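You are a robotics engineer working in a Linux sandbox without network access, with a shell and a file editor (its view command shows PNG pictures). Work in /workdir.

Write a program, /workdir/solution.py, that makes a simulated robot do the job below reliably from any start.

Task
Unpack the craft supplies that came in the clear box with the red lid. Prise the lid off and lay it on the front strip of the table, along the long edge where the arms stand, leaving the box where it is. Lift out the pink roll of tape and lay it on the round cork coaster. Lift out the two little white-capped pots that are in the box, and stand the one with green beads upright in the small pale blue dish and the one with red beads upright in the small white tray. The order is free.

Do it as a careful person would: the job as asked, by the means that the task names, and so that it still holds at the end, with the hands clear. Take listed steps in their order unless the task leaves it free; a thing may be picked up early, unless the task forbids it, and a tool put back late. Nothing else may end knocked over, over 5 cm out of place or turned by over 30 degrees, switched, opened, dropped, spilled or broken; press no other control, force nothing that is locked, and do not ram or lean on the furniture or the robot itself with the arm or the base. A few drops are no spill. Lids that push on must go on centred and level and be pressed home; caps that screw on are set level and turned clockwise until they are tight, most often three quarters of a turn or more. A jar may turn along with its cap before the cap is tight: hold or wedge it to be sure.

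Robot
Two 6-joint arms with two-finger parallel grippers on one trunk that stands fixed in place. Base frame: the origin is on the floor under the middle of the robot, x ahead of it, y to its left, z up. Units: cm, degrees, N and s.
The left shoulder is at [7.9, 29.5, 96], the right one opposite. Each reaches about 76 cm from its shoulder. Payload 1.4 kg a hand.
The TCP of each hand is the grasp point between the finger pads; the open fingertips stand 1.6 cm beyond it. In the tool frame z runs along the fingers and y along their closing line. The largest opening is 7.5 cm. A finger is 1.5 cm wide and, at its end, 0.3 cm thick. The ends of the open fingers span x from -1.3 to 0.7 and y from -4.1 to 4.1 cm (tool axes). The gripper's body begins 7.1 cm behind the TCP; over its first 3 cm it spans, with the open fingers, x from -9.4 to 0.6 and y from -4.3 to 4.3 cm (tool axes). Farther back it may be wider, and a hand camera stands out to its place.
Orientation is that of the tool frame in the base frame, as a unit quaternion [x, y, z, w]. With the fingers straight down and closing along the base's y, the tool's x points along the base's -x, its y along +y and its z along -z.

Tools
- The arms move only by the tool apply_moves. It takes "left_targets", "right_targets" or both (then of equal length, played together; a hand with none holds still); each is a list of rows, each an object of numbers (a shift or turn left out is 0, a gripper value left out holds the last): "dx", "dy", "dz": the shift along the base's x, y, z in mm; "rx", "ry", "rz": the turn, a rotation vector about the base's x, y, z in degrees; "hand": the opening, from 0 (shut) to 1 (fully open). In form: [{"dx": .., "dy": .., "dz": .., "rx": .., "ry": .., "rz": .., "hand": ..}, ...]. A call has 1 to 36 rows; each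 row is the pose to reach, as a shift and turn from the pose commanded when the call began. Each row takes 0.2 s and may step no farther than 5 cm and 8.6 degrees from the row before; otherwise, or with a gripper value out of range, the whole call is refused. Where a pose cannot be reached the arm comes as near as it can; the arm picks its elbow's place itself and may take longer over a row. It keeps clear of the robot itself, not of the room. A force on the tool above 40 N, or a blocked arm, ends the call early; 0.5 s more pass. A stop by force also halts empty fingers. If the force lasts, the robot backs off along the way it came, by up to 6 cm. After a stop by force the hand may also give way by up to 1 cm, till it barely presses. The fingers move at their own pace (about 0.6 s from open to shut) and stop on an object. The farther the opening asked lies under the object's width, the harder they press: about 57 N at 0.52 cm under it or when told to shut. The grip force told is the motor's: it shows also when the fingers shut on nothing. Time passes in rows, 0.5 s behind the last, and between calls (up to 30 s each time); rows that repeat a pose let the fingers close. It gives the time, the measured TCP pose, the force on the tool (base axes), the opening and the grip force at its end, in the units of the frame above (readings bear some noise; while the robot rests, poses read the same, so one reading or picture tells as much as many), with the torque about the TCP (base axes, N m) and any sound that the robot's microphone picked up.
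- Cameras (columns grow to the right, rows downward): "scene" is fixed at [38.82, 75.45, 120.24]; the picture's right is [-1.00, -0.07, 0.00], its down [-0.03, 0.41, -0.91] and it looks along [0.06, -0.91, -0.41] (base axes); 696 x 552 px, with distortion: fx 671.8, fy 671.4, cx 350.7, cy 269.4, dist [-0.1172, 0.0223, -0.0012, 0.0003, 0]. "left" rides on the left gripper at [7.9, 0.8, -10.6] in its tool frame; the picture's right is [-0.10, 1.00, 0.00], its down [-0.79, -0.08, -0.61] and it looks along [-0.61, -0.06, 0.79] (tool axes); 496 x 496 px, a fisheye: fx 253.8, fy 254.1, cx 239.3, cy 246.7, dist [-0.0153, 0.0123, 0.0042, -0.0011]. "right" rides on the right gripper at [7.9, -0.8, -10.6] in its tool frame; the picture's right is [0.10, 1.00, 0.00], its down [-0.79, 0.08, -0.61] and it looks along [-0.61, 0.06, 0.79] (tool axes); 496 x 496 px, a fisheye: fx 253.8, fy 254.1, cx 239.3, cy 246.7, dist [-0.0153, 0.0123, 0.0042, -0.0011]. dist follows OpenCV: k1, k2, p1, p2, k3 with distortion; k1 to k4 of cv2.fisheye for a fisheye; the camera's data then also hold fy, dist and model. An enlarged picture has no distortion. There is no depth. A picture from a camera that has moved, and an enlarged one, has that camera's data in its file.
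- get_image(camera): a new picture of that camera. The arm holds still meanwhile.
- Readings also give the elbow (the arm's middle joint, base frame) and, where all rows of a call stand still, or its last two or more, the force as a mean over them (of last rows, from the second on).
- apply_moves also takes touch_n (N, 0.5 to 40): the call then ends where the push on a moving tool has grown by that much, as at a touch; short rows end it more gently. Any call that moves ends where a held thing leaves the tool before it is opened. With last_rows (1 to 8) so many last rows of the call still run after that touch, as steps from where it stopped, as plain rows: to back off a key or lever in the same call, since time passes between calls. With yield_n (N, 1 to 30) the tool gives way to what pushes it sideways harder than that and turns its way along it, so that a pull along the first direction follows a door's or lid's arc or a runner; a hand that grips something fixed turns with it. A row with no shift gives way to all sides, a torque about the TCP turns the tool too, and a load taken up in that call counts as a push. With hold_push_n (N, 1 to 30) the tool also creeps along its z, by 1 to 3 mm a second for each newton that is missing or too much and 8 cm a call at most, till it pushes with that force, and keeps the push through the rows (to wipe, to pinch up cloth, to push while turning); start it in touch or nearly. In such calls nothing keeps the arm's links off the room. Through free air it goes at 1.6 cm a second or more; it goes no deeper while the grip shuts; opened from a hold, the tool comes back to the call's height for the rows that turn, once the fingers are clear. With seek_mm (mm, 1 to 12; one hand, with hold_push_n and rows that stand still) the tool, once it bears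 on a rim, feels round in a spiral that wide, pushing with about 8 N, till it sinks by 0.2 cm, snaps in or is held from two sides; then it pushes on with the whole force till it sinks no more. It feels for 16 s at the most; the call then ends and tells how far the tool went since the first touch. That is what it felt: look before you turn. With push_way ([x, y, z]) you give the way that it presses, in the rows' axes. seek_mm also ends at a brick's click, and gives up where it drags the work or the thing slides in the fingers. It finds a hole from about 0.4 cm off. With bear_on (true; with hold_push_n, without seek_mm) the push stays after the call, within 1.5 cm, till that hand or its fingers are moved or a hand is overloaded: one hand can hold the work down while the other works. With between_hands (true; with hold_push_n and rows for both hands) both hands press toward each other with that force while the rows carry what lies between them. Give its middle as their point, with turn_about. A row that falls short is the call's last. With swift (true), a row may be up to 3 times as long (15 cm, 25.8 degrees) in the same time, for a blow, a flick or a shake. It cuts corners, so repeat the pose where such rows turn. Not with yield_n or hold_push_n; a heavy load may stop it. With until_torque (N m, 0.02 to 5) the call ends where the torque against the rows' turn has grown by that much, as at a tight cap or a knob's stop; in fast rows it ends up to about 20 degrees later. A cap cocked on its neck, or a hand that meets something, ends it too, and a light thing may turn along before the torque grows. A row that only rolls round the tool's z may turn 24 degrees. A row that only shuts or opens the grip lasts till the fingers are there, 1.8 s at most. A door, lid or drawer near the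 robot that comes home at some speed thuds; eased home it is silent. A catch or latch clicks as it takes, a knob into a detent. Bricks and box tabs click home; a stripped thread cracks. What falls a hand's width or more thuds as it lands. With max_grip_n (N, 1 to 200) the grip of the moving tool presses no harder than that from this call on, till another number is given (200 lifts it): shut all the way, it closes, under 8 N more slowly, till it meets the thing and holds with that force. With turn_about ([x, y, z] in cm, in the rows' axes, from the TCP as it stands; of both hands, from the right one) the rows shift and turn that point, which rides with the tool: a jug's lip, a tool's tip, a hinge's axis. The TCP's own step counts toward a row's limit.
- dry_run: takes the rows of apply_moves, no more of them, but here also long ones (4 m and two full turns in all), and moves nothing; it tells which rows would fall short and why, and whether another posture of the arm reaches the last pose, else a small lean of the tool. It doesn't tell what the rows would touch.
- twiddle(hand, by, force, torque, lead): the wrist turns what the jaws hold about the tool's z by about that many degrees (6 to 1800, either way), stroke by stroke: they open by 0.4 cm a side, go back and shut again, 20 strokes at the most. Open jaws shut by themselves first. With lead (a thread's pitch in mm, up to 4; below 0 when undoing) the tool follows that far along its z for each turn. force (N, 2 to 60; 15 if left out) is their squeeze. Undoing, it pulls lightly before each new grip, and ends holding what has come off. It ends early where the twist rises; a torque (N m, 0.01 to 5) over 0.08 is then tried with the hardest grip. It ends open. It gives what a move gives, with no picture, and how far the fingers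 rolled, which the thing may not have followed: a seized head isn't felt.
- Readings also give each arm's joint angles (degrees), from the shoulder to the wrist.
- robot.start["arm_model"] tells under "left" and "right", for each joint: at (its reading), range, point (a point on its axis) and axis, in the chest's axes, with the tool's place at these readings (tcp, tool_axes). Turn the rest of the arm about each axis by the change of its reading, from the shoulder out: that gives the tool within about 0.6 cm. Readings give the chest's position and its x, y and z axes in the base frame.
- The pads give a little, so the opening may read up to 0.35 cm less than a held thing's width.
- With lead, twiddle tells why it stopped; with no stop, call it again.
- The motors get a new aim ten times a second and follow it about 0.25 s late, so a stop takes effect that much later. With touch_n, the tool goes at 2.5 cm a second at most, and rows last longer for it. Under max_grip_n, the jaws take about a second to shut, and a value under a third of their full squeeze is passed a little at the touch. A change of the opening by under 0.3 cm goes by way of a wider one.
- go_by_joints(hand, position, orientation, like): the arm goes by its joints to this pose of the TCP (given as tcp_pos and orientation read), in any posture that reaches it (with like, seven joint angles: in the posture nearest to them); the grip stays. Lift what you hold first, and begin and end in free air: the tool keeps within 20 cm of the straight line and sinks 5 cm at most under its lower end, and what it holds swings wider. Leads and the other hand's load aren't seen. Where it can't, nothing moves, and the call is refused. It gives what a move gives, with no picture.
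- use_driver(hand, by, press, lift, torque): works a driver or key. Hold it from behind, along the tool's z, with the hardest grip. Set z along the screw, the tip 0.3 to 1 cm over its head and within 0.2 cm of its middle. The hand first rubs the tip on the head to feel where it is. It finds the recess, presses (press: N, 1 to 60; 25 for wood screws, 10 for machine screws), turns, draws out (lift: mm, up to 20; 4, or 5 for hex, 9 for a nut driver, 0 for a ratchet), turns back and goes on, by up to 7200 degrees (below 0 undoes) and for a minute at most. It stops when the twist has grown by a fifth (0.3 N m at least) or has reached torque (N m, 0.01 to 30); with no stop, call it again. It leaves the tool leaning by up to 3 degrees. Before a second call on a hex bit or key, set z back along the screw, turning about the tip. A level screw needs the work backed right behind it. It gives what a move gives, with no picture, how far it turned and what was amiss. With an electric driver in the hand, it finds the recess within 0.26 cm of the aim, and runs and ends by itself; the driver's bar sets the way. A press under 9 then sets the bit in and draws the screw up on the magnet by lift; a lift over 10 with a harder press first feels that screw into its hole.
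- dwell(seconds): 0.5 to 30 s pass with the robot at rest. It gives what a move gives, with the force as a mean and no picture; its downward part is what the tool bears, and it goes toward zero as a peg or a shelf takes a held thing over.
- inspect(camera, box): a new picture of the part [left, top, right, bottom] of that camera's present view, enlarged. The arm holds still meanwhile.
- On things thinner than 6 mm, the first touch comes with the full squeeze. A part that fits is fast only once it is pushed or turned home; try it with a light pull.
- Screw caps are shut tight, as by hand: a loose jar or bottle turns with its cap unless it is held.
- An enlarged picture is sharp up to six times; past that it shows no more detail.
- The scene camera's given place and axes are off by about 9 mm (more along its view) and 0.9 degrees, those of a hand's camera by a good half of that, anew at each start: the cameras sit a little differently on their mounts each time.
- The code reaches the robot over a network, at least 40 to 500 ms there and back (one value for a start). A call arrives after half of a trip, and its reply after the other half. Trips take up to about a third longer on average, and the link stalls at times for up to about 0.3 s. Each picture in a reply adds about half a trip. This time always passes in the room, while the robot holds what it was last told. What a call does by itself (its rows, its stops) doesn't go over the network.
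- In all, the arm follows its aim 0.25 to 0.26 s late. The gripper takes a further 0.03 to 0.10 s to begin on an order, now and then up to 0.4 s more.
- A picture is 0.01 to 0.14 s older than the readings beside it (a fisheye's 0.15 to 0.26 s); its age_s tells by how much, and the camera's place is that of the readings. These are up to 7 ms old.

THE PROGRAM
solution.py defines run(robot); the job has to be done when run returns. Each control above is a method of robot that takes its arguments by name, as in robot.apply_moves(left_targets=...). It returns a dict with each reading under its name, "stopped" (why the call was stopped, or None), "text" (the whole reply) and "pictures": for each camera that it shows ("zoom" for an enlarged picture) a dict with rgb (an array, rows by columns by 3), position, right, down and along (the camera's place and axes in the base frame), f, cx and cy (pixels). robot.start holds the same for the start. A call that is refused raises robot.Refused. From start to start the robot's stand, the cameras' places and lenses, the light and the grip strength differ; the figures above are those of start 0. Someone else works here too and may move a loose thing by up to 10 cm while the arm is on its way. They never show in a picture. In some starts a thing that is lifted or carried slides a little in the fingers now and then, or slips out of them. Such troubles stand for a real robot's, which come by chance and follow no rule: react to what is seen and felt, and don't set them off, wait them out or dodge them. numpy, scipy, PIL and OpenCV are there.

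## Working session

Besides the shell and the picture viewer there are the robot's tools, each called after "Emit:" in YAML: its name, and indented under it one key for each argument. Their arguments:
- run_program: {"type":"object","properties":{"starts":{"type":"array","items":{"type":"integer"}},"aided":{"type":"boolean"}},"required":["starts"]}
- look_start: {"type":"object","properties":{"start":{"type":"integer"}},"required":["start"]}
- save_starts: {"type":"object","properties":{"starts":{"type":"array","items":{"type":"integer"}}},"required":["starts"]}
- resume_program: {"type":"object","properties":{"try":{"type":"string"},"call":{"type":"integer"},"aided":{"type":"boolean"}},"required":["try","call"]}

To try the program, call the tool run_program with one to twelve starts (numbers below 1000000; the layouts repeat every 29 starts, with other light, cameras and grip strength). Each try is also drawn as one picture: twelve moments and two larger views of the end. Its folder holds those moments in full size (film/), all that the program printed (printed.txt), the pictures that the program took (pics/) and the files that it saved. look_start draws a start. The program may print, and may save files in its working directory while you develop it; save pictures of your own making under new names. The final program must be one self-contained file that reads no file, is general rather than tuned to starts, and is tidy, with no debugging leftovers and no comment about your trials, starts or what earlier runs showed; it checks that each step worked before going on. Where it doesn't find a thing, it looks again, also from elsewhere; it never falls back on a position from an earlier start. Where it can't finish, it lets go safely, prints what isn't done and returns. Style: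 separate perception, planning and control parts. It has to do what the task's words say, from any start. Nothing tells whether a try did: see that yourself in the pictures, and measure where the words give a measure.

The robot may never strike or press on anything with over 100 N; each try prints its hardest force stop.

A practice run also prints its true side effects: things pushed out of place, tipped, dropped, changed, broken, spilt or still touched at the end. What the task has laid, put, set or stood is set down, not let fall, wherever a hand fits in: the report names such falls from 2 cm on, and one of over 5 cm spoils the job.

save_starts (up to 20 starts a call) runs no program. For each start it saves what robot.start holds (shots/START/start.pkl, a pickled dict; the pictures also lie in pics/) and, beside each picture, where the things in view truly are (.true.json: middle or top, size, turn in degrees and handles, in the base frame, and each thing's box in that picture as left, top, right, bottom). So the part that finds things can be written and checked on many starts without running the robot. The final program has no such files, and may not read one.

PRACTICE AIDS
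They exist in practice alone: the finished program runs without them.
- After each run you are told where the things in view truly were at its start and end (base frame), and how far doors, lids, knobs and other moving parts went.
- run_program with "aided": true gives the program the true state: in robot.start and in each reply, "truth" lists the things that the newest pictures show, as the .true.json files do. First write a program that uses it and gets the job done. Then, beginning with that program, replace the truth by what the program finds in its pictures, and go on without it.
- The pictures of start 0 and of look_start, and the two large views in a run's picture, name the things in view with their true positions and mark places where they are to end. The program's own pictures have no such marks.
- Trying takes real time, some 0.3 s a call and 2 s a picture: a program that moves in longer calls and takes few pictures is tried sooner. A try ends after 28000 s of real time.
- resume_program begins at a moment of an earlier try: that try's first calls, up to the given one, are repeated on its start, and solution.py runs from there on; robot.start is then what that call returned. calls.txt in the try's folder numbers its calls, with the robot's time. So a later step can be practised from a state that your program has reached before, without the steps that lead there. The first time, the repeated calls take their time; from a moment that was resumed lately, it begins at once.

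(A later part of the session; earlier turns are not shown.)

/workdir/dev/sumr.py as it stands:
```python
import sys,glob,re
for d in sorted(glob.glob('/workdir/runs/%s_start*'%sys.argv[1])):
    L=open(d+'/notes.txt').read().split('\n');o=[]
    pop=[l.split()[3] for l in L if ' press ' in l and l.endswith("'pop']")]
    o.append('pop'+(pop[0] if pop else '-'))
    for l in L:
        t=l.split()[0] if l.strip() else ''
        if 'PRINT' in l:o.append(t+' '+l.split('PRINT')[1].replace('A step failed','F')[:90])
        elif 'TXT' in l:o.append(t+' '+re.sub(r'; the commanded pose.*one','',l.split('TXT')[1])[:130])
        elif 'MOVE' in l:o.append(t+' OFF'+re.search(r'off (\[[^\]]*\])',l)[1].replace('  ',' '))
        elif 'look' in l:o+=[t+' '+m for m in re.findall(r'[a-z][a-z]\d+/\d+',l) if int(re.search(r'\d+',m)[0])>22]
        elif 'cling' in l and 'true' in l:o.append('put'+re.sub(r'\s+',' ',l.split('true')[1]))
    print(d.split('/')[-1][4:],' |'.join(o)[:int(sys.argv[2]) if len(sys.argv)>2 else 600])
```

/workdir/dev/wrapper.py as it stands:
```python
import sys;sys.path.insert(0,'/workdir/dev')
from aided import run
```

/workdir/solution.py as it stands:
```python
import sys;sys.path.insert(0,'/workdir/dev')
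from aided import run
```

Emit:
run_program:
  starts: [116,117,118,119,120,121,122,123,124,125,126,127]
  aided: true

```text
start 116: the program ran to its end; ended at 349 s after 210 calls; force stops 0; side effects: none; picture: runs/043_start116/film.png
truly, at the start (base frame, cm): food box middle [46.0, 7.0, 77.0], turned 0.0 degrees; roll of washi tape middle [41.5, 7.0, 75.1], turned -90.0 degrees; round cork coaster middle [58.0, -5.0, 74.2], turned -90.0 degrees; pot of green drills middle [46.2, 7.0, 76.6], turned -90.0 degrees; small glazed dish middle [60.2, 7.2, 74.8], turned -90.0 degrees; pot of red drills middle [50.8, 7.0, 76.6], turned -90.0 degrees; white drill tray middle [62.0, 18.5, 74.5], turned -96.0 degrees; lid middle [46.0, 7.0, 79.9], turned 0.0 degrees; blue drill pen middle [58.5, -25.0, 74.6], turned -102.0 degrees; pink drill pen middle [57.0, 17.5, 74.6], turned -87.0 degrees; lid of the clear wax pot middle [59.8, 29.0, 75.4], turned -90.0 degrees; piece of pink wax middle [59.8, 29.0, 74.8], turned -40.0 degrees; clear wax pot middle [59.8, 29.0, 74.7], turned -90.0 degrees; multi-placer of the pink drill pen middle [57.3, 11.5, 74.4], turned -87.0 degrees; lid of the clear wax pot middle [61.5, 33.5, 75.4], turned -90.0 degrees; piece of pink wax middle [61.5, 33.5, 74.8], turned -65.0 degrees
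truly, at the end (base frame, cm): food box middle [46.1, 6.4, 77.0], turned 1.0 degrees; roll of washi tape middle [57.7, -5.6, 75.2], turned -160.0 degrees; round cork coaster middle [58.1, -5.1, 74.2], turned -90.0 degrees; pot of green drills middle [60.8, 7.0, 76.6], turned -127.0 degrees; small glazed dish middle [60.2, 7.2, 74.8], turned -90.0 degrees; pot of red drills middle [62.5, 18.3, 76.5], turned -100.0 degrees; white drill tray middle [62.0, 18.5, 74.5], turned -96.0 degrees; lid middle [36.6, 25.6, 75.3], turned -89.0 degrees; multi-placer of the blue drill pen middle [57.2, -30.9, 74.4], turned -102.0 degrees; lid of the clear wax pot middle [59.8, 29.0, 75.4], turned -90.0 degrees; piece of pink wax middle [59.8, 29.0, 74.8], turned -40.0 degrees; blue flat-backed gem middle [59.1, -37.0, 74.4], turned -90.0 degrees; clear wax pot middle [59.8, 29.0, 74.7], turned -90.0 degrees; blue drill pen middle [58.5, -25.0, 74.6], turned -102.0 degrees; pink drill pen middle [57.0, 17.5, 74.6], turned -87.0 degrees; yellow flat-backed gem middle [59.4, -39.7, 74.4], turned -90.0 degrees
truly, parts that move: upper arm of the tweezers turns from 0 (shut) to 3 (open) degrees: -0 at the start, -0 to -0 on the way, -0 at the end
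A step failed: the lid snapped home again
All is done.

start 117: the program ran to its end; ended at 311 s after 172 calls; force stops 0; side effects: none; picture: runs/043_start117/film.png
truly, at the start (base frame, cm): food box middle [36.0, -3.0, 77.0], turned 0.0 degrees; roll of washi tape middle [31.5, -3.0, 75.1], turned -90.0 degrees; round cork coaster middle [48.0, -15.0, 74.2], turned -90.0 degrees; pot of green drills middle [36.2, -3.0, 76.6], turned -90.0 degrees; small glazed dish middle [50.2, -2.8, 74.8], turned -90.0 degrees; pot of red drills middle [40.8, -3.0, 76.6], turned -90.0 degrees; white drill tray middle [52.0, 8.5, 74.5], turned -96.0 degrees; lid middle [36.0, -3.0, 79.9], turned 0.0 degrees; pink drill pen middle [47.0, 7.5, 74.6], turned -87.0 degrees; lid of the clear wax pot middle [49.8, 19.0, 75.4], turned -90.0 degrees; piece of pink wax middle [49.8, 19.0, 74.8], turned -40.0 degrees; clear wax pot middle [49.8, 19.0, 74.7], turned -90.0 degrees; multi-placer of the pink drill pen middle [47.3, 1.5, 74.4], turned -87.0 degrees; lid of the clear wax pot middle [51.5, 23.5, 75.4], turned -90.0 degrees; piece of pink wax middle [51.5, 23.5, 74.8], turned -65.0 degrees; clear wax pot middle [51.5, 23.5, 74.7], turned -90.0 degrees
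truly, at the end (base frame, cm): food box middle [36.0, -3.1, 77.0], turned -1.0 degrees; roll of washi tape middle [48.0, -15.1, 75.2], turned -161.0 degrees; round cork coaster middle [48.0, -15.0, 74.2], turned -90.0 degrees; pot of green drills middle [50.4, -2.8, 76.6], turned -87.0 degrees; small glazed dish middle [50.2, -2.8, 74.8], turned -90.0 degrees; pot of red drills middle [51.9, 8.5, 76.5], turned -92.0 degrees; white drill tray middle [52.0, 8.5, 74.5], turned -96.0 degrees; lid middle [26.7, -22.4, 75.3], turned 90.0 degrees; blue drill pen middle [48.5, -35.0, 74.6], turned -102.0 degrees; multi-placer of the blue drill pen middle [47.2, -40.9, 74.4], turned -102.0 degrees; lid of the clear wax pot middle [51.5, 23.5, 75.4], turned -90.0 degrees; lid of the clear wax pot middle [49.8, 19.0, 75.4], turned -90.0 degrees; piece of pink wax middle [51.5, 23.5, 74.8], turned -65.0 degrees; clear wax pot middle [51.5, 23.5, 74.7], turned -90.0 degrees; piece of pink wax middle [49.8, 19.0, 74.8], turned -40.0 degrees; clear wax pot middle [49.8, 19.0, 74.7], turned -90.0 degrees
truly, parts that move: upper arm of the tweezers turns from 0 (shut) to 3 (open) degrees: -0 at the start, -0 to -0 on the way, -0 at the end
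All is done.

start 118: the program ran to its end; ended at 326 s after 166 calls; force stops 0; side effects: none; picture: runs/043_start118/film.png
truly, at the start (base frame, cm): food box middle [46.0, 2.0, 77.0], turned 0.0 degrees; roll of washi tape middle [41.5, 2.0, 75.1], turned -90.0 degrees; round cork coaster middle [58.0, -10.0, 74.2], turned -90.0 degrees; pot of green drills middle [46.2, 2.0, 76.6], turned -90.0 degrees; small glazed dish middle [60.2, 2.2, 74.8], turned -90.0 degrees; pot of red drills middle [50.8, 2.0, 76.6], turned -90.0 degrees; white drill tray middle [62.0, 13.5, 74.5], turned -96.0 degrees; lid middle [46.0, 2.0, 79.9], turned 0.0 degrees; pink drill pen middle [57.0, 12.5, 74.6], turned -87.0 degrees; multi-placer of the pink drill pen middle [57.3, 6.5, 74.4], turned -87.0 degrees; lid of the clear wax pot middle [59.8, 24.0, 75.4], turned -90.0 degrees; piece of pink wax middle [59.8, 24.0, 74.8], turned -40.0 degrees; clear wax pot middle [59.8, 24.0, 74.7], turned -90.0 degrees; lid of the clear wax pot middle [61.5, 28.5, 75.4], turned -90.0 degrees; piece of pink wax middle [61.5, 28.5, 74.8], turned -65.0 degrees; clear wax pot middle [61.5, 28.5, 74.7], turned -90.0 degrees
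truly, at the end (base frame, cm): food box middle [46.3, 1.8, 77.0], turned -1.0 degrees; roll of washi tape middle [58.1, -9.8, 75.2], turned -162.0 degrees; round cork coaster middle [58.3, -9.8, 74.2], turned -90.0 degrees; pot of green drills middle [60.8, 2.0, 76.6], turned -116.0 degrees; small glazed dish middle [60.2, 2.2, 74.8], turned -90.0 degrees; pot of red drills middle [62.4, 13.4, 76.5], turned -106.0 degrees; white drill tray middle [62.0, 13.5, 74.5], turned -96.0 degrees; lid middle [36.9, 21.1, 75.3], turned -90.0 degrees; multi-placer of the blue drill pen middle [57.2, -35.9, 74.4], turned -102.0 degrees; blue drill pen middle [58.5, -30.0, 74.6], turned -102.0 degrees; lid of the clear wax pot middle [59.8, 24.0, 75.4], turned -90.0 degrees; blue flat-backed gem middle [59.1, -42.0, 74.4], turned -90.0 degrees; piece of pink wax middle [59.8, 24.0, 74.8], turned -40.0 degrees; clear wax pot middle [59.8, 24.0, 74.7], turned -90.0 degrees; lid of the clear wax pot middle [61.5, 28.5, 75.4], turned -90.0 degrees; piece of pink wax middle [61.5, 28.5, 74.8], turned -65.0 degrees
truly, parts that move: upper arm of the tweezers turns from 0 (shut) to 3 (open) degrees: -0 at the start, -0 to -0 on the way, -0 at the end
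All is done.

start 119: the program ran to its end; ended at 295 s after 169 calls; force stops 0; side effects: none; picture: runs/043_start119/film.png
truly, at the start (base frame, cm): food box middle [41.0, -3.0, 77.0], turned 0.0 degrees; roll of washi tape middle [36.5, -3.0, 75.1], turned -90.0 degrees; round cork coaster middle [53.0, -15.0, 74.2], turned -90.0 degrees; pot of green drills middle [41.2, -3.0, 76.6], turned -90.0 degrees; small glazed dish middle [55.2, -2.8, 74.8], turned -90.0 degrees; pot of red drills middle [45.8, -3.0, 76.6], turned -90.0 degrees; white drill tray middle [57.0, 8.5, 74.5], turned -96.0 degrees; lid middle [41.0, -3.0, 79.9], turned 0.0 degrees; pink drill pen middle [52.0, 7.5, 74.6], turned -87.0 degrees; multi-placer of the pink drill pen middle [52.3, 1.5, 74.4], turned -87.0 degrees; lid of the clear wax pot middle [54.8, 19.0, 75.4], turned -90.0 degrees; piece of pink wax middle [54.8, 19.0, 74.8], turned -40.0 degrees; clear wax pot middle [54.8, 19.0, 74.7], turned -90.0 degrees; lid of the clear wax pot middle [56.5, 23.5, 75.4], turned -90.0 degrees; piece of pink wax middle [56.5, 23.5, 74.8], turned -65.0 degrees; clear wax pot middle [56.5, 23.5, 74.7], turned -90.0 degrees
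truly, at the end (base frame, cm): food box middle [41.3, -3.1, 77.0], turned 0.0 degrees; roll of washi tape middle [53.1, -15.1, 75.2], turned -163.0 degrees; round cork coaster middle [53.0, -15.0, 74.2], turned -90.0 degrees; pot of green drills middle [55.4, -3.0, 76.6], turned -133.0 degrees; small glazed dish middle [55.2, -2.8, 74.8], turned -90.0 degrees; pot of red drills middle [57.7, 8.4, 76.5], turned -97.0 degrees; white drill tray middle [57.1, 8.5, 74.5], turned -96.0 degrees; lid middle [31.6, -22.4, 75.3], turned 91.0 degrees; blue drill pen middle [53.5, -35.0, 74.6], turned -102.0 degrees; lid of the clear wax pot middle [56.5, 23.5, 75.4], turned -90.0 degrees; lid of the clear wax pot middle [54.8, 19.0, 75.4], turned -90.0 degrees; piece of pink wax middle [56.5, 23.5, 74.8], turned -65.0 degrees; clear wax pot middle [56.5, 23.5, 74.7], turned -90.0 degrees; piece of pink wax middle [54.8, 19.0, 74.8], turned -40.0 degrees; clear wax pot middle [54.8, 19.0, 74.7], turned -90.0 degrees; green drill tray middle [55.0, -47.0, 74.5], turned -82.0 degrees
truly, parts that move: upper arm of the tweezers turns from 0 (shut) to 3 (open) degrees: -0 at the start, -0 to -0 on the way, -0 at the end
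All is done.

start 120: the program ran to its end; ended at 316 s after 161 calls; force stops 0; side effects: none; picture: runs/043_start120/film.png
truly, at the start (base frame, cm): food box middle [36.0, 2.0, 77.0], turned 0.0 degrees; roll of washi tape middle [31.5, 2.0, 75.1], turned -90.0 degrees; round cork coaster middle [48.0, -10.0, 74.2], turned -90.0 degrees; pot of green drills middle [36.2, 2.0, 76.6], turned -90.0 degrees; small glazed dish middle [50.2, 2.2, 74.8], turned -90.0 degrees; pot of red drills middle [40.8, 2.0, 76.6], turned -90.0 degrees; white drill tray middle [52.0, 13.5, 74.5], turned -96.0 degrees; lid middle [36.0, 2.0, 79.9], turned 0.0 degrees; pink drill pen middle [47.0, 12.5, 74.6], turned -87.0 degrees; lid of the clear wax pot middle [49.8, 24.0, 75.4], turned -90.0 degrees; piece of pink wax middle [49.8, 24.0, 74.8], turned -40.0 degrees; clear wax pot middle [49.8, 24.0, 74.7], turned -90.0 degrees; blue drill pen middle [48.5, -30.0, 74.6], turned -102.0 degrees; lid of the clear wax pot middle [51.5, 28.5, 75.4], turned -90.0 degrees; piece of pink wax middle [51.5, 28.5, 74.8], turned -65.0 degrees; clear wax pot middle [51.5, 28.5, 74.7], turned -90.0 degrees
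truly, at the end (base frame, cm): food box middle [36.1, 1.9, 77.0], turned 0.0 degrees; roll of washi tape middle [48.1, -9.9, 75.2], turned -160.0 degrees; round cork coaster middle [48.0, -10.0, 74.2], turned -90.0 degrees; pot of green drills middle [50.3, 2.1, 76.6], turned -52.0 degrees; small glazed dish middle [50.2, 2.2, 74.8], turned -90.0 degrees; pot of red drills middle [52.3, 13.4, 76.5], turned -109.0 degrees; white drill tray middle [52.0, 13.5, 74.5], turned -96.0 degrees; lid middle [26.6, 21.3, 75.3], turned -90.0 degrees; multi-placer of the blue drill pen middle [47.2, -35.9, 74.4], turned -102.0 degrees; blue drill pen middle [48.5, -30.0, 74.6], turned -102.0 degrees; lid of the clear wax pot middle [49.8, 24.0, 75.4], turned -90.0 degrees; lid of the clear wax pot middle [51.5, 28.5, 75.4], turned -90.0 degrees; piece of pink wax middle [49.8, 24.0, 74.8], turned -40.0 degrees; clear wax pot middle [49.8, 24.0, 74.7], turned -90.0 degrees; piece of pink wax middle [51.5, 28.5, 74.8], turned -65.0 degrees; clear wax pot middle [51.5, 28.5, 74.7], turned -90.0 degrees
truly, parts that move: upper arm of the tweezers turns from 0 (shut) to 3 (open) degrees: -0 at the start, -0 to -0 on the way, -0 at the end
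All is done.

start 121: the program ran to its end; ended at 271 s after 165 calls; force stops 0; side effects: none; picture: runs/043_start121/film.png
truly, at the start (base frame, cm): food box middle [41.0, 2.0, 77.0], turned 0.0 degrees; roll of washi tape middle [36.5, 2.0, 75.1], turned -90.0 degrees; round cork coaster middle [53.0, -10.0, 74.2], turned -90.0 degrees; pot of green drills middle [41.2, 2.0, 76.6], turned -90.0 degrees; small glazed dish middle [55.2, 2.2, 74.8], turned -90.0 degrees; pot of red drills middle [45.8, 2.0, 76.6], turned -90.0 degrees; white drill tray middle [57.0, 13.5, 74.5], turned -96.0 degrees; lid middle [41.0, 2.0, 79.9], turned 0.0 degrees; pink drill pen middle [52.0, 12.5, 74.6], turned -87.0 degrees; multi-placer of the pink drill pen middle [52.3, 6.5, 74.4], turned -87.0 degrees; lid of the clear wax pot middle [54.8, 24.0, 75.4], turned -90.0 degrees; piece of pink wax middle [54.8, 24.0, 74.8], turned -40.0 degrees; clear wax pot middle [54.8, 24.0, 74.7], turned -90.0 degrees; blue drill pen middle [53.5, -30.0, 74.6], turned -102.0 degrees; lid of the clear wax pot middle [56.5, 28.5, 75.4], turned -90.0 degrees; piece of pink wax middle [56.5, 28.5, 74.8], turned -65.0 degrees
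truly, at the end (base frame, cm): food box middle [41.1, 1.8, 77.0], turned 0.0 degrees; roll of washi tape middle [53.0, -10.0, 75.2], turned -155.0 degrees; round cork coaster middle [53.0, -10.0, 74.2], turned -90.0 degrees; pot of green drills middle [55.6, 2.2, 76.6], turned -110.0 degrees; small glazed dish middle [55.2, 2.2, 74.8], turned -90.0 degrees; pot of red drills middle [57.2, 13.5, 76.5], turned -107.0 degrees; white drill tray middle [57.0, 13.5, 74.5], turned -96.0 degrees; lid middle [31.7, 20.8, 75.3], turned -91.0 degrees; multi-placer of the blue drill pen middle [52.2, -35.9, 74.4], turned -102.0 degrees; blue drill pen middle [53.5, -30.0, 74.6], turned -102.0 degrees; lid of the clear wax pot middle [54.8, 24.0, 75.4], turned -90.0 degrees; piece of pink wax middle [54.8, 24.0, 74.8], turned -40.0 degrees; lid of the clear wax pot middle [56.5, 28.5, 75.4], turned -90.0 degrees; clear wax pot middle [54.8, 24.0, 74.7], turned -90.0 degrees; piece of pink wax middle [56.5, 28.5, 74.8], turned -65.0 degrees; clear wax pot middle [56.5, 28.5, 74.7], turned -90.0 degrees
truly, parts that move: upper arm of the tweezers turns from 0 (shut) to 3 (open) degrees: -0 at the start, -0 to -0 on the way, -0 at the end
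All is done.

start 122: the program ran to its end; ended at 286 s after 169 calls; force stops 0; side effects: none; picture: runs/043_start122/film.png
truly, at the start (base frame, cm): food box middle [46.0, 7.0, 77.0], turned 0.0 degrees; roll of washi tape middle [41.5, 7.0, 75.1], turned -90.0 degrees; round cork coaster middle [58.0, -5.0, 74.2], turned -90.0 degrees; pot of green drills middle [46.2, 7.0, 76.6], turned -90.0 degrees; small glazed dish middle [60.2, 7.2, 74.8], turned -90.0 degrees; pot of red drills middle [50.8, 7.0, 76.6], turned -90.0 degrees; white drill tray middle [62.0, 18.5, 74.5], turned -96.0 degrees; lid middle [46.0, 7.0, 79.9], turned 0.0 degrees; pink drill pen middle [57.0, 17.5, 74.6], turned -87.0 degrees; blue drill pen middle [58.5, -25.0, 74.6], turned -102.0 degrees; lid of the clear wax pot middle [59.8, 29.0, 75.4], turned -90.0 degrees; piece of pink wax middle [59.8, 29.0, 74.8], turned -40.0 degrees; clear wax pot middle [59.8, 29.0, 74.7], turned -90.0 degrees; lid of the clear wax pot middle [61.5, 33.5, 75.4], turned -90.0 degrees; piece of pink wax middle [61.5, 33.5, 74.8], turned -65.0 degrees; clear wax pot middle [61.5, 33.5, 74.7], turned -90.0 degrees
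truly, at the end (base frame, cm): food box middle [45.9, 6.9, 77.0], turned -2.0 degrees; roll of washi tape middle [57.7, -5.3, 75.2], turned -166.0 degrees; round cork coaster middle [58.0, -5.0, 74.2], turned -90.0 degrees; pot of green drills middle [60.9, 7.0, 76.6], turned -112.0 degrees; small glazed dish middle [60.2, 7.2, 74.8], turned -90.0 degrees; pot of red drills middle [62.5, 18.6, 76.5], turned -102.0 degrees; white drill tray middle [62.0, 18.5, 74.5], turned -96.0 degrees; lid middle [36.3, 26.3, 75.3], turned -90.0 degrees; multi-placer of the blue drill pen middle [57.2, -30.9, 74.4], turned -102.0 degrees; lid of the clear wax pot middle [59.8, 29.0, 75.4], turned -90.0 degrees; blue flat-backed gem middle [59.1, -37.0, 74.4], turned -90.0 degrees; blue drill pen middle [58.5, -25.0, 74.6], turned -102.0 degrees; piece of pink wax middle [59.8, 29.0, 74.8], turned -40.0 degrees; clear wax pot middle [59.8, 29.0, 74.7], turned -90.0 degrees; yellow flat-backed gem middle [59.4, -39.7, 74.4], turned -90.0 degrees; pink drill pen middle [57.0, 17.5, 74.6], turned -87.0 degrees
truly, parts that move: upper arm of the tweezers turns from 0 (shut) to 3 (open) degrees: -0 at the start, -0 to -0 on the way, -0 at the end
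All is done.

start 123: the program ran to its end; ended at 298 s after 170 calls; force stops 0; side effects: none; picture: runs/043_start123/film.png
truly, at the start (base frame, cm): food box middle [36.0, -3.0, 77.0], turned 0.0 degrees; roll of washi tape middle [31.5, -3.0, 75.1], turned -90.0 degrees; round cork coaster middle [48.0, -15.0, 74.2], turned -90.0 degrees; pot of green drills middle [36.2, -3.0, 76.6], turned -90.0 degrees; small glazed dish middle [50.2, -2.8, 74.8], turned -90.0 degrees; pot of red drills middle [40.8, -3.0, 76.6], turned -90.0 degrees; white drill tray middle [52.0, 8.5, 74.5], turned -96.0 degrees; lid middle [36.0, -3.0, 79.9], turned 0.0 degrees; blue drill pen middle [48.5, -35.0, 74.6], turned -102.0 degrees; multi-placer of the blue drill pen middle [47.2, -40.9, 74.4], turned -102.0 degrees; multi-placer of the pink drill pen middle [47.3, 1.5, 74.4], turned -87.0 degrees; pink drill pen middle [47.0, 7.5, 74.6], turned -87.0 degrees; green drill tray middle [50.0, -47.0, 74.5], turned -82.0 degrees; lid of the clear wax pot middle [49.8, 19.0, 75.4], turned -90.0 degrees; piece of pink wax middle [49.8, 19.0, 74.8], turned -40.0 degrees; clear wax pot middle [49.8, 19.0, 74.7], turned -90.0 degrees
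truly, at the end (base frame, cm): food box middle [36.0, -3.4, 77.0], turned 1.0 degrees; roll of washi tape middle [47.8, -15.0, 75.2], turned -155.0 degrees; round cork coaster middle [48.0, -15.0, 74.2], turned -90.0 degrees; pot of green drills middle [50.5, -3.0, 76.6], turned -116.0 degrees; small glazed dish middle [50.2, -2.8, 74.8], turned -90.0 degrees; pot of red drills middle [52.1, 8.5, 76.5], turned -90.0 degrees; white drill tray middle [52.0, 8.5, 74.5], turned -96.0 degrees; lid middle [26.8, -22.5, 75.3], turned 90.0 degrees; blue drill pen middle [48.5, -35.0, 74.6], turned -102.0 degrees; multi-placer of the blue drill pen middle [47.2, -40.9, 74.4], turned -102.0 degrees; lid of the clear wax pot middle [51.5, 23.5, 75.4], turned -90.0 degrees; lid of the clear wax pot middle [49.8, 19.0, 75.4], turned -90.0 degrees; piece of pink wax middle [51.5, 23.5, 74.8], turned -65.0 degrees; clear wax pot middle [51.5, 23.5, 74.7], turned -90.0 degrees; piece of pink wax middle [49.8, 19.0, 74.8], turned -40.0 degrees; clear wax pot middle [49.8, 19.0, 74.7], turned -90.0 degrees
truly, parts that move: upper arm of the tweezers turns from 0 (shut) to 3 (open) degrees: -0 at the start, -0 to -0 on the way, -0 at the end
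All is done.

start 124: the program ran to its end; ended at 283 s after 173 calls; force stops 0; side effects: none; picture: runs/043_start124/film.png
truly, at the start (base frame, cm): food box middle [46.0, 2.0, 77.0], turned 0.0 degrees; roll of washi tape middle [41.5, 2.0, 75.1], turned -90.0 degrees; round cork coaster middle [58.0, -10.0, 74.2], turned -90.0 degrees; pot of green drills middle [46.2, 2.0, 76.6], turned -90.0 degrees; small glazed dish middle [60.2, 2.2, 74.8], turned -90.0 degrees; pot of red drills middle [50.8, 2.0, 76.6], turned -90.0 degrees; white drill tray middle [62.0, 13.5, 74.5], turned -96.0 degrees; lid middle [46.0, 2.0, 79.9], turned 0.0 degrees; pink drill pen middle [57.0, 12.5, 74.6], turned -87.0 degrees; lid of the clear wax pot middle [59.8, 24.0, 75.4], turned -90.0 degrees; piece of pink wax middle [59.8, 24.0, 74.8], turned -40.0 degrees; clear wax pot middle [59.8, 24.0, 74.7], turned -90.0 degrees; multi-placer of the pink drill pen middle [57.3, 6.5, 74.4], turned -87.0 degrees; lid of the clear wax pot middle [61.5, 28.5, 75.4], turned -90.0 degrees; piece of pink wax middle [61.5, 28.5, 74.8], turned -65.0 degrees; clear wax pot middle [61.5, 28.5, 74.7], turned -90.0 degrees
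truly, at the end (base frame, cm): food box middle [46.2, 1.7, 77.0], turned -1.0 degrees; roll of washi tape middle [58.2, -9.8, 75.2], turned -160.0 degrees; round cork coaster middle [58.0, -10.0, 74.2], turned -90.0 degrees; pot of green drills middle [60.6, 2.0, 76.6], turned -117.0 degrees; small glazed dish middle [60.2, 2.2, 74.8], turned -90.0 degrees; pot of red drills middle [62.3, 13.4, 76.5], turned -107.0 degrees; white drill tray middle [62.0, 13.5, 74.5], turned -96.0 degrees; lid middle [36.6, 21.0, 75.3], turned -90.0 degrees; multi-placer of the blue drill pen middle [57.2, -35.9, 74.4], turned -102.0 degrees; blue drill pen middle [58.5, -30.0, 74.6], turned -102.0 degrees; lid of the clear wax pot middle [59.8, 24.0, 75.4], turned -90.0 degrees; blue flat-backed gem middle [59.1, -42.0, 74.4], turned -90.0 degrees; piece of pink wax middle [59.8, 24.0, 74.8], turned -40.0 degrees; clear wax pot middle [59.8, 24.0, 74.7], turned -90.0 degrees; lid of the clear wax pot middle [61.5, 28.5, 75.4], turned -90.0 degrees; green drill tray middle [60.0, -42.0, 74.5], turned -82.0 degrees
truly, parts that move: upper arm of the tweezers turns from 0 (shut) to 3 (open) degrees: -0 at the start, -0 to -0 on the way, -0 at the end
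All is done.

start 125: the program ran to its end; ended at 322 s after 163 calls; force stops 0; side effects: none; picture: runs/043_start125/film.png
truly, at the start (base frame, cm): food box middle [41.0, -3.0, 77.0], turned 0.0 degrees; roll of washi tape middle [36.5, -3.0, 75.1], turned -90.0 degrees; round cork coaster middle [53.0, -15.0, 74.2], turned -90.0 degrees; pot of green drills middle [41.2, -3.0, 76.6], turned -90.0 degrees; small glazed dish middle [55.2, -2.8, 74.8], turned -90.0 degrees; pot of red drills middle [45.8, -3.0, 76.6], turned -90.0 degrees; white drill tray middle [57.0, 8.5, 74.5], turned -96.0 degrees; lid middle [41.0, -3.0, 79.9], turned 0.0 degrees; blue drill pen middle [53.5, -35.0, 74.6], turned -102.0 degrees; multi-placer of the pink drill pen middle [52.3, 1.5, 74.4], turned -87.0 degrees; pink drill pen middle [52.0, 7.5, 74.6], turned -87.0 degrees; multi-placer of the blue drill pen middle [52.2, -40.9, 74.4], turned -102.0 degrees; lid of the clear wax pot middle [54.8, 19.0, 75.4], turned -90.0 degrees; piece of pink wax middle [54.8, 19.0, 74.8], turned -40.0 degrees; clear wax pot middle [54.8, 19.0, 74.7], turned -90.0 degrees; green drill tray middle [55.0, -47.0, 74.5], turned -82.0 degrees
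truly, at the end (base frame, cm): food box middle [41.1, -3.0, 77.0], turned 1.0 degrees; roll of washi tape middle [53.0, -14.9, 75.2], turned -160.0 degrees; round cork coaster middle [53.0, -15.0, 74.2], turned -90.0 degrees; pot of green drills middle [55.4, -2.8, 76.6], turned -115.0 degrees; small glazed dish middle [55.2, -2.8, 74.8], turned -90.0 degrees; pot of red drills middle [57.5, 8.3, 76.5], turned -111.0 degrees; white drill tray middle [57.1, 8.5, 74.5], turned -96.0 degrees; lid middle [32.0, -22.3, 75.3], turned 90.0 degrees; blue drill pen middle [53.5, -35.0, 74.6], turned -102.0 degrees; lid of the clear wax pot middle [56.5, 23.5, 75.4], turned -90.0 degrees; lid of the clear wax pot middle [54.8, 19.0, 75.4], turned -90.0 degrees; piece of pink wax middle [56.5, 23.5, 74.8], turned -65.0 degrees; piece of pink wax middle [54.8, 19.0, 74.8], turned -40.0 degrees; clear wax pot middle [56.5, 23.5, 74.7], turned -90.0 degrees; clear wax pot middle [54.8, 19.0, 74.7], turned -90.0 degrees; cream drawstring pouch middle [59.8, 32.8, 75.3]
truly, parts that move: upper arm of the tweezers turns from 0 (shut) to 3 (open) degrees: -0 at the start, -0 to -0 on the way, -0 at the end
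All is done.

start 126: the program ran to its end; ended at 276 s after 159 calls; force stops 0; side effects: none; picture: runs/043_start126/film.png
truly, at the start (base frame, cm): food box middle [36.0, 2.0, 77.0], turned 0.0 degrees; roll of washi tape middle [31.5, 2.0, 75.1], turned -90.0 degrees; round cork coaster middle [48.0, -10.0, 74.2], turned -90.0 degrees; pot of green drills middle [36.2, 2.0, 76.6], turned -90.0 degrees; small glazed dish middle [50.2, 2.2, 74.8], turned -90.0 degrees; pot of red drills middle [40.8, 2.0, 76.6], turned -90.0 degrees; white drill tray middle [52.0, 13.5, 74.5], turned -96.0 degrees; lid of the clear wax pot middle [49.8, 24.0, 75.4], turned -90.0 degrees; piece of pink wax middle [49.8, 24.0, 74.8], turned -40.0 degrees; lid middle [36.0, 2.0, 79.9], turned 0.0 degrees; clear wax pot middle [49.8, 24.0, 74.7], turned -90.0 degrees; pink drill pen middle [47.0, 12.5, 74.6], turned -87.0 degrees; lid of the clear wax pot middle [51.5, 28.5, 75.4], turned -90.0 degrees; piece of pink wax middle [51.5, 28.5, 74.8], turned -65.0 degrees; clear wax pot middle [51.5, 28.5, 74.7], turned -90.0 degrees; multi-placer of the pink drill pen middle [47.3, 6.5, 74.4], turned -87.0 degrees
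truly, at the end (base frame, cm): food box middle [36.2, 1.7, 77.0], turned -1.0 degrees; roll of washi tape middle [48.0, -10.1, 75.2], turned -168.0 degrees; round cork coaster middle [48.0, -10.0, 74.2], turned -90.0 degrees; pot of green drills middle [50.4, 2.1, 76.6], turned -112.0 degrees; small glazed dish middle [50.2, 2.2, 74.8], turned -90.0 degrees; pot of red drills middle [52.1, 13.5, 76.5], turned -109.0 degrees; white drill tray middle [52.0, 13.5, 74.5], turned -96.0 degrees; lid middle [26.5, 20.9, 75.3], turned -90.0 degrees; multi-placer of the blue drill pen middle [47.2, -35.9, 74.4], turned -102.0 degrees; blue drill pen middle [48.5, -30.0, 74.6], turned -102.0 degrees; lid of the clear wax pot middle [49.8, 24.0, 75.4], turned -90.0 degrees; lid of the clear wax pot middle [51.5, 28.5, 75.4], turned -90.0 degrees; piece of pink wax middle [49.8, 24.0, 74.8], turned -40.0 degrees; clear wax pot middle [49.8, 24.0, 74.7], turned -90.0 degrees; piece of pink wax middle [51.5, 28.5, 74.8], turned -65.0 degrees; clear wax pot middle [51.5, 28.5, 74.7], turned -90.0 degrees
truly, parts that move: upper arm of the tweezers turns from 0 (shut) to 3 (open) degrees: -0 at the start, -0 to -0 on the way, -0 at the end
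All is done.

start 127: the program ran to its end; ended at 308 s after 166 calls; force stops 0; side effects: none; picture: runs/043_start127/film.png
truly, at the start (base frame, cm): food box middle [41.0, 2.0, 77.0], turned 0.0 degrees; roll of washi tape middle [36.5, 2.0, 75.1], turned -90.0 degrees; round cork coaster middle [53.0, -10.0, 74.2], turned -90.0 degrees; pot of green drills middle [41.2, 2.0, 76.6], turned -90.0 degrees; small glazed dish middle [55.2, 2.2, 74.8], turned -90.0 degrees; pot of red drills middle [45.8, 2.0, 76.6], turned -90.0 degrees; white drill tray middle [57.0, 13.5, 74.5], turned -96.0 degrees; lid middle [41.0, 2.0, 79.9], turned 0.0 degrees; pink drill pen middle [52.0, 12.5, 74.6], turned -87.0 degrees; blue drill pen middle [53.5, -30.0, 74.6], turned -102.0 degrees; lid of the clear wax pot middle [54.8, 24.0, 75.4], turned -90.0 degrees; multi-placer of the pink drill pen middle [52.3, 6.5, 74.4], turned -87.0 degrees; piece of pink wax middle [54.8, 24.0, 74.8], turned -40.0 degrees; clear wax pot middle [54.8, 24.0, 74.7], turned -90.0 degrees; multi-placer of the blue drill pen middle [52.2, -35.9, 74.4], turned -102.0 degrees; lid of the clear wax pot middle [56.5, 28.5, 75.4], turned -90.0 degrees
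truly, at the end (base frame, cm): food box middle [41.1, 1.8, 77.0], turned 1.0 degrees; roll of washi tape middle [53.1, -10.2, 75.2], turned -158.0 degrees; round cork coaster middle [53.2, -10.0, 74.2], turned -90.0 degrees; pot of green drills middle [55.6, 3.0, 76.6], turned -113.0 degrees; small glazed dish middle [55.2, 2.2, 74.8], turned -90.0 degrees; pot of red drills middle [57.6, 14.1, 76.5], turned -106.0 degrees; white drill tray middle [57.0, 13.5, 74.5], turned -96.0 degrees; lid middle [31.8, 21.2, 75.3], turned -89.0 degrees; multi-placer of the blue drill pen middle [52.2, -35.9, 74.4], turned -102.0 degrees; blue drill pen middle [53.5, -30.0, 74.6], turned -102.0 degrees; lid of the clear wax pot middle [54.8, 24.0, 75.4], turned -90.0 degrees; blue flat-backed gem middle [54.1, -42.0, 74.4], turned -90.0 degrees; piece of pink wax middle [54.8, 24.0, 74.8], turned -40.0 degrees; lid of the clear wax pot middle [56.5, 28.5, 75.4], turned -90.0 degrees; clear wax pot middle [54.8, 24.0, 74.7], turned -90.0 degrees; green drill tray middle [55.0, -42.0, 74.5], turned -82.0 degrees
truly, parts that move: upper arm of the tweezers turns from 0 (shut) to 3 (open) degrees: -0 at the start, -0 to -0 on the way, -0 at the end
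All is done.
```

```bash
cd /workdir; python dev/sumr.py 043
```

```text
start116 pop26 |63s  None ['heard: snap'] |66s  F: the lid snapped home again |put [ 0.5 -0.2] 74.30 0 |put [ 0.6 -0.2] 74.40 0 |put [-0.4 -0.5] 74.50 0 |349s  All is done.
start117 pop18 |put [0.2 0. ] 74.40 0 |put [ 0. -0.1] 74.50 0 |put [-0.1 0. ] 74.30 0 |310s  All is done.
start118 pop18 |put [ 0.6 -0.2] 74.40 0 |put [-0.2 0. ] 74.50 0 |put [ 0.4 -0.1] 74.30 0 |326s  All is done.
start119 pop34 |put [ 0.6 -0.1] 74.30 0 |put [ 0.2 -0.2] 74.40 0 |put [ 0.1 -0.1] 74.50 0 |295s  All is done.
start120 pop10.00 |put [ 0.3 -0.1] 74.30 0 |put [ 0.1 -0.1] 74.40 0 |put [0.1 0.1] 74.50 0 |316s  All is done.
start121 pop10.00 |put [0.4 0. ] 74.40 0 |put [0. 0.] 74.50 0 |put [0.2 0. ] 74.30 0 |271s  All is done.
start122 pop34 |put [ 0.7 -0.2] 74.40 0 |put [-0.3 -0.3] 74.50 0 |put [0.5 0.1] 74.30 0 |286s  All is done.
start123 pop10.00 |put [ 0.3 -0.2] 74.40 0 |put [-0.2 0. ] 74.50 0 |230s co34/25 |put [0.1 0. ] 74.30 0 |298s  All is done.
start124 pop18 |put [ 0.4 -0.2] 74.40 0 |put [0.2 0.2] 74.50 0 |put [ 0.3 -0.1] 74.30 0 |283s  All is done.
start125 pop26 |put [ 0.4 -0.2] 74.30 0 |put [0.2 0. ] 74.40 0 |put [0. 0.1] 74.50 0 |321s  All is done.
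start126 pop26 |put [ 0.2 -0.1] 74.40 0 |put [ 0. -0.1] 74.50 0 |put [0.1 0. ] 74.30 0 |276s  All is done.
start127 pop26 |put [0.4 0.8] 74.40 0 |put [-0.1 -0.2] 74.50 0 |put [0.6 0.6] 74.30 0 |308s  All is done.
```

```bash
cd /workdir && ls && wc -l src/* && cat dev/final.sh dev/devsol.sh dev/build.sh && cat src/1_base* 
```

```text
dev
mont.py
pics
runs
shots
solution.py
src
src_v1
start0
  142 src/1_base.py
  258 src/2_see.py
   60 src/2b_table.py
  159 src/2c_things.py
  194 src/2d_scene.py
  257 src/3_ctl.py
  163 src/4_plan.py
  455 src/5_job.py
 1688 total
cd /workdir; cat src/[0-9]*.py | grep -v 'note(' > solution.py; python -c "import ast;ast.parse(open('/workdir/solution.py').read())" && wc -l solution.py
cd /workdir; sh dev/build.sh; cp dev/wrapper.py solution.py
cd /workdir; cat src/[0-9]*.py > dev/main.py
"""Unpack the craft box: prise off its lid, then set out the two bead pots and the roll of tape.

The file has five parts: geometry, perception, control, planning and the job itself.
Lengths are in cm, angles in degrees and forces in N, all in the robot's base frame.
"""
import re
from contextlib import suppress
from copy import copy
from dataclasses import dataclass, replace
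from itertools import product

import cv2
import numpy as np
from scipy.ndimage import gaussian_filter1d
from scipy.optimize import least_squares, lsq_linear
from scipy.spatial.transform import Rotation

# ======================================================================================
# Geometry, and the shapes of the gripper and of the things
# ======================================================================================

UP = np.array([0.0, 0.0, 1.0])


def unit(v):
    v = np.asarray(v, float)
    return v / (np.linalg.norm(v, axis=-1, keepdims=True) + 1e-12)


def turn(rotvec):
    return Rotation.from_rotvec(np.radians(rotvec)).as_matrix()


def rotvec(matrix):
    return np.degrees(Rotation.from_matrix(matrix).as_rotvec())


def frame_of(axes):
    """The rotation matrix nearest to three given axes."""
    return Rotation.from_matrix(np.array(axes, float).T).as_matrix()


def yawed(angle):
    return turn([0, 0, angle])


def heading(v):
    return float(np.degrees(np.arctan2(v[1], v[0])))


def wrap(angle, period=360):
    return (angle + period / 2) % period - period / 2


def apart(a, b):
    """Distance between two points, seen from above."""
    return float(np.hypot(a[0] - b[0], a[1] - b[1]))


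class Pose:
    """A rigid frame; `@` chains frames or carries points out of the frame."""

    def __init__(self, p=(0, 0, 0), R=np.eye(3)):
        self.p, self.R = np.array(p, float), R

    def __matmul__(self, other):
        if isinstance(other, Pose):
            return Pose(self.p + self.R @ other.p, self.R @ other.R)
        return np.asarray(other, float) @ self.R.T + self.p

    def inv(self):
        return Pose(-self.R.T @ self.p, self.R.T)

    def raised(self, dz):
        return Pose(self.p + dz * UP, self.R)

    def nudged(self, twist):
        """Shifted by the first three numbers, and turned about its own origin by the last three."""
        return Pose(self.p + twist[:3], turn(twist[3:]) @ self.R)

    def twist_to(self, other):
        return np.r_[other.p - self.p, rotvec(other.R @ self.R.T)]

    def toward(self, other, share):
        return self.nudged(share * self.twist_to(other))

    def steps_to(self, other, step, angle):
        needed = np.linalg.norm(self.twist_to(other).reshape(2, 3), axis=1) / [step, angle]
        return max(1, int(np.ceil(needed.max())))

    @property
    def yaw(self):
        return heading(self.R[:, 0])


def rounded_rect(half_x, half_y, radius, z, per_corner=8):
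    """Anticlockwise points on the corners of a level rounded rectangle."""
    points = []
    for k, (sx, sy) in enumerate([(1, 1), (-1, 1), (-1, -1), (1, -1)]):
        t = np.linspace(0, np.pi / 2, per_corner) + k * np.pi / 2
        points.append(np.c_[sx * (half_x - radius) + radius * np.cos(t),
                            sy * (half_y - radius) + radius * np.sin(t), np.full(per_corner, z)])
    return np.vstack(points)


def circle(radius, z, count=48):
    t = np.linspace(0, 2 * np.pi, count, endpoint=False)
    return np.c_[radius * np.cos(t), radius * np.sin(t), np.full(count, z)]


def along(corners, step):
    """Evenly spread points of a polyline, and its direction at each."""
    points, ways = [], []
    for a, b in zip(corners, corners[1:]):
        count = max(1, round(np.linalg.norm(b - a) / step))
        points.append(a + (b - a) * ((np.arange(count) + 0.5) / count)[:, None])
        ways.append(np.tile(unit(b - a), (count, 1)))
    return np.vstack(points), np.vstack(ways)


# The gripper, in its tool frame.
FULL_OPENING = 7.5
TIP = np.array([0.0, 0.0, 1.6])
FINGER_OUTLINE = np.array([          # as the hand's camera sees it; y counts from the pad
    [0.89, 2.06, -5], [0.89, 1.15, -2.8], [0.89, 0.63, -1.6], [0.89, 0.32, 0], [0.61, 0.27, 1.6],
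    [0.61, 0, 1.6], [-0.47, 0, 1.6], [-1.85, 0, 0], [-3.11, 0, -2], [-4.45, 0, -4]])

# The lid, about its middle, with x along it: its body and the two tabs at its ends.
LID_HALF = np.array([8.48, 4.9, 0.83])
LID_PARTS = [np.vstack([rounded_rect(8.48, 4.9, 2.95, -0.83), rounded_rect(8.48, 4.9, 2.95, 0.73),
                        rounded_rect(8.35, 4.77, 2.82, 0.83)])]
LID_PARTS += [np.array([[end * x, y, z] for x in (8.37, 8.62) for y in (-2.5, 2.5) for z in (-1.74, 0.38)])
              for end in (1, -1)]
LID_RIM, LID_RIM_WIDTH = 4.33, 1.15  # the middle of the raised rim along the long sides
LID_RECESS = 0.55                    # the floor inside that rim
LID_SEATED, LID_LOOSE, LID_LYING = 5.95, 6.1, 1.3     # heights of its middle over the table

# The box and the small things, with heights over what they stand on.
BOX_HEIGHT, BOX_FLOOR = 6.1, 0.4
BOX_WALL = 4.15                      # half the outer width just under the lid
POT_RADIUS, CAP_RADIUS, POT_HEIGHT, CAP_HEIGHT = 1.35, 1.55, 4.7, 0.9
TAPE_RADIUS, TAPE_HOLE, TAPE_HEIGHT = 2.2, 1.45, 1.5
```

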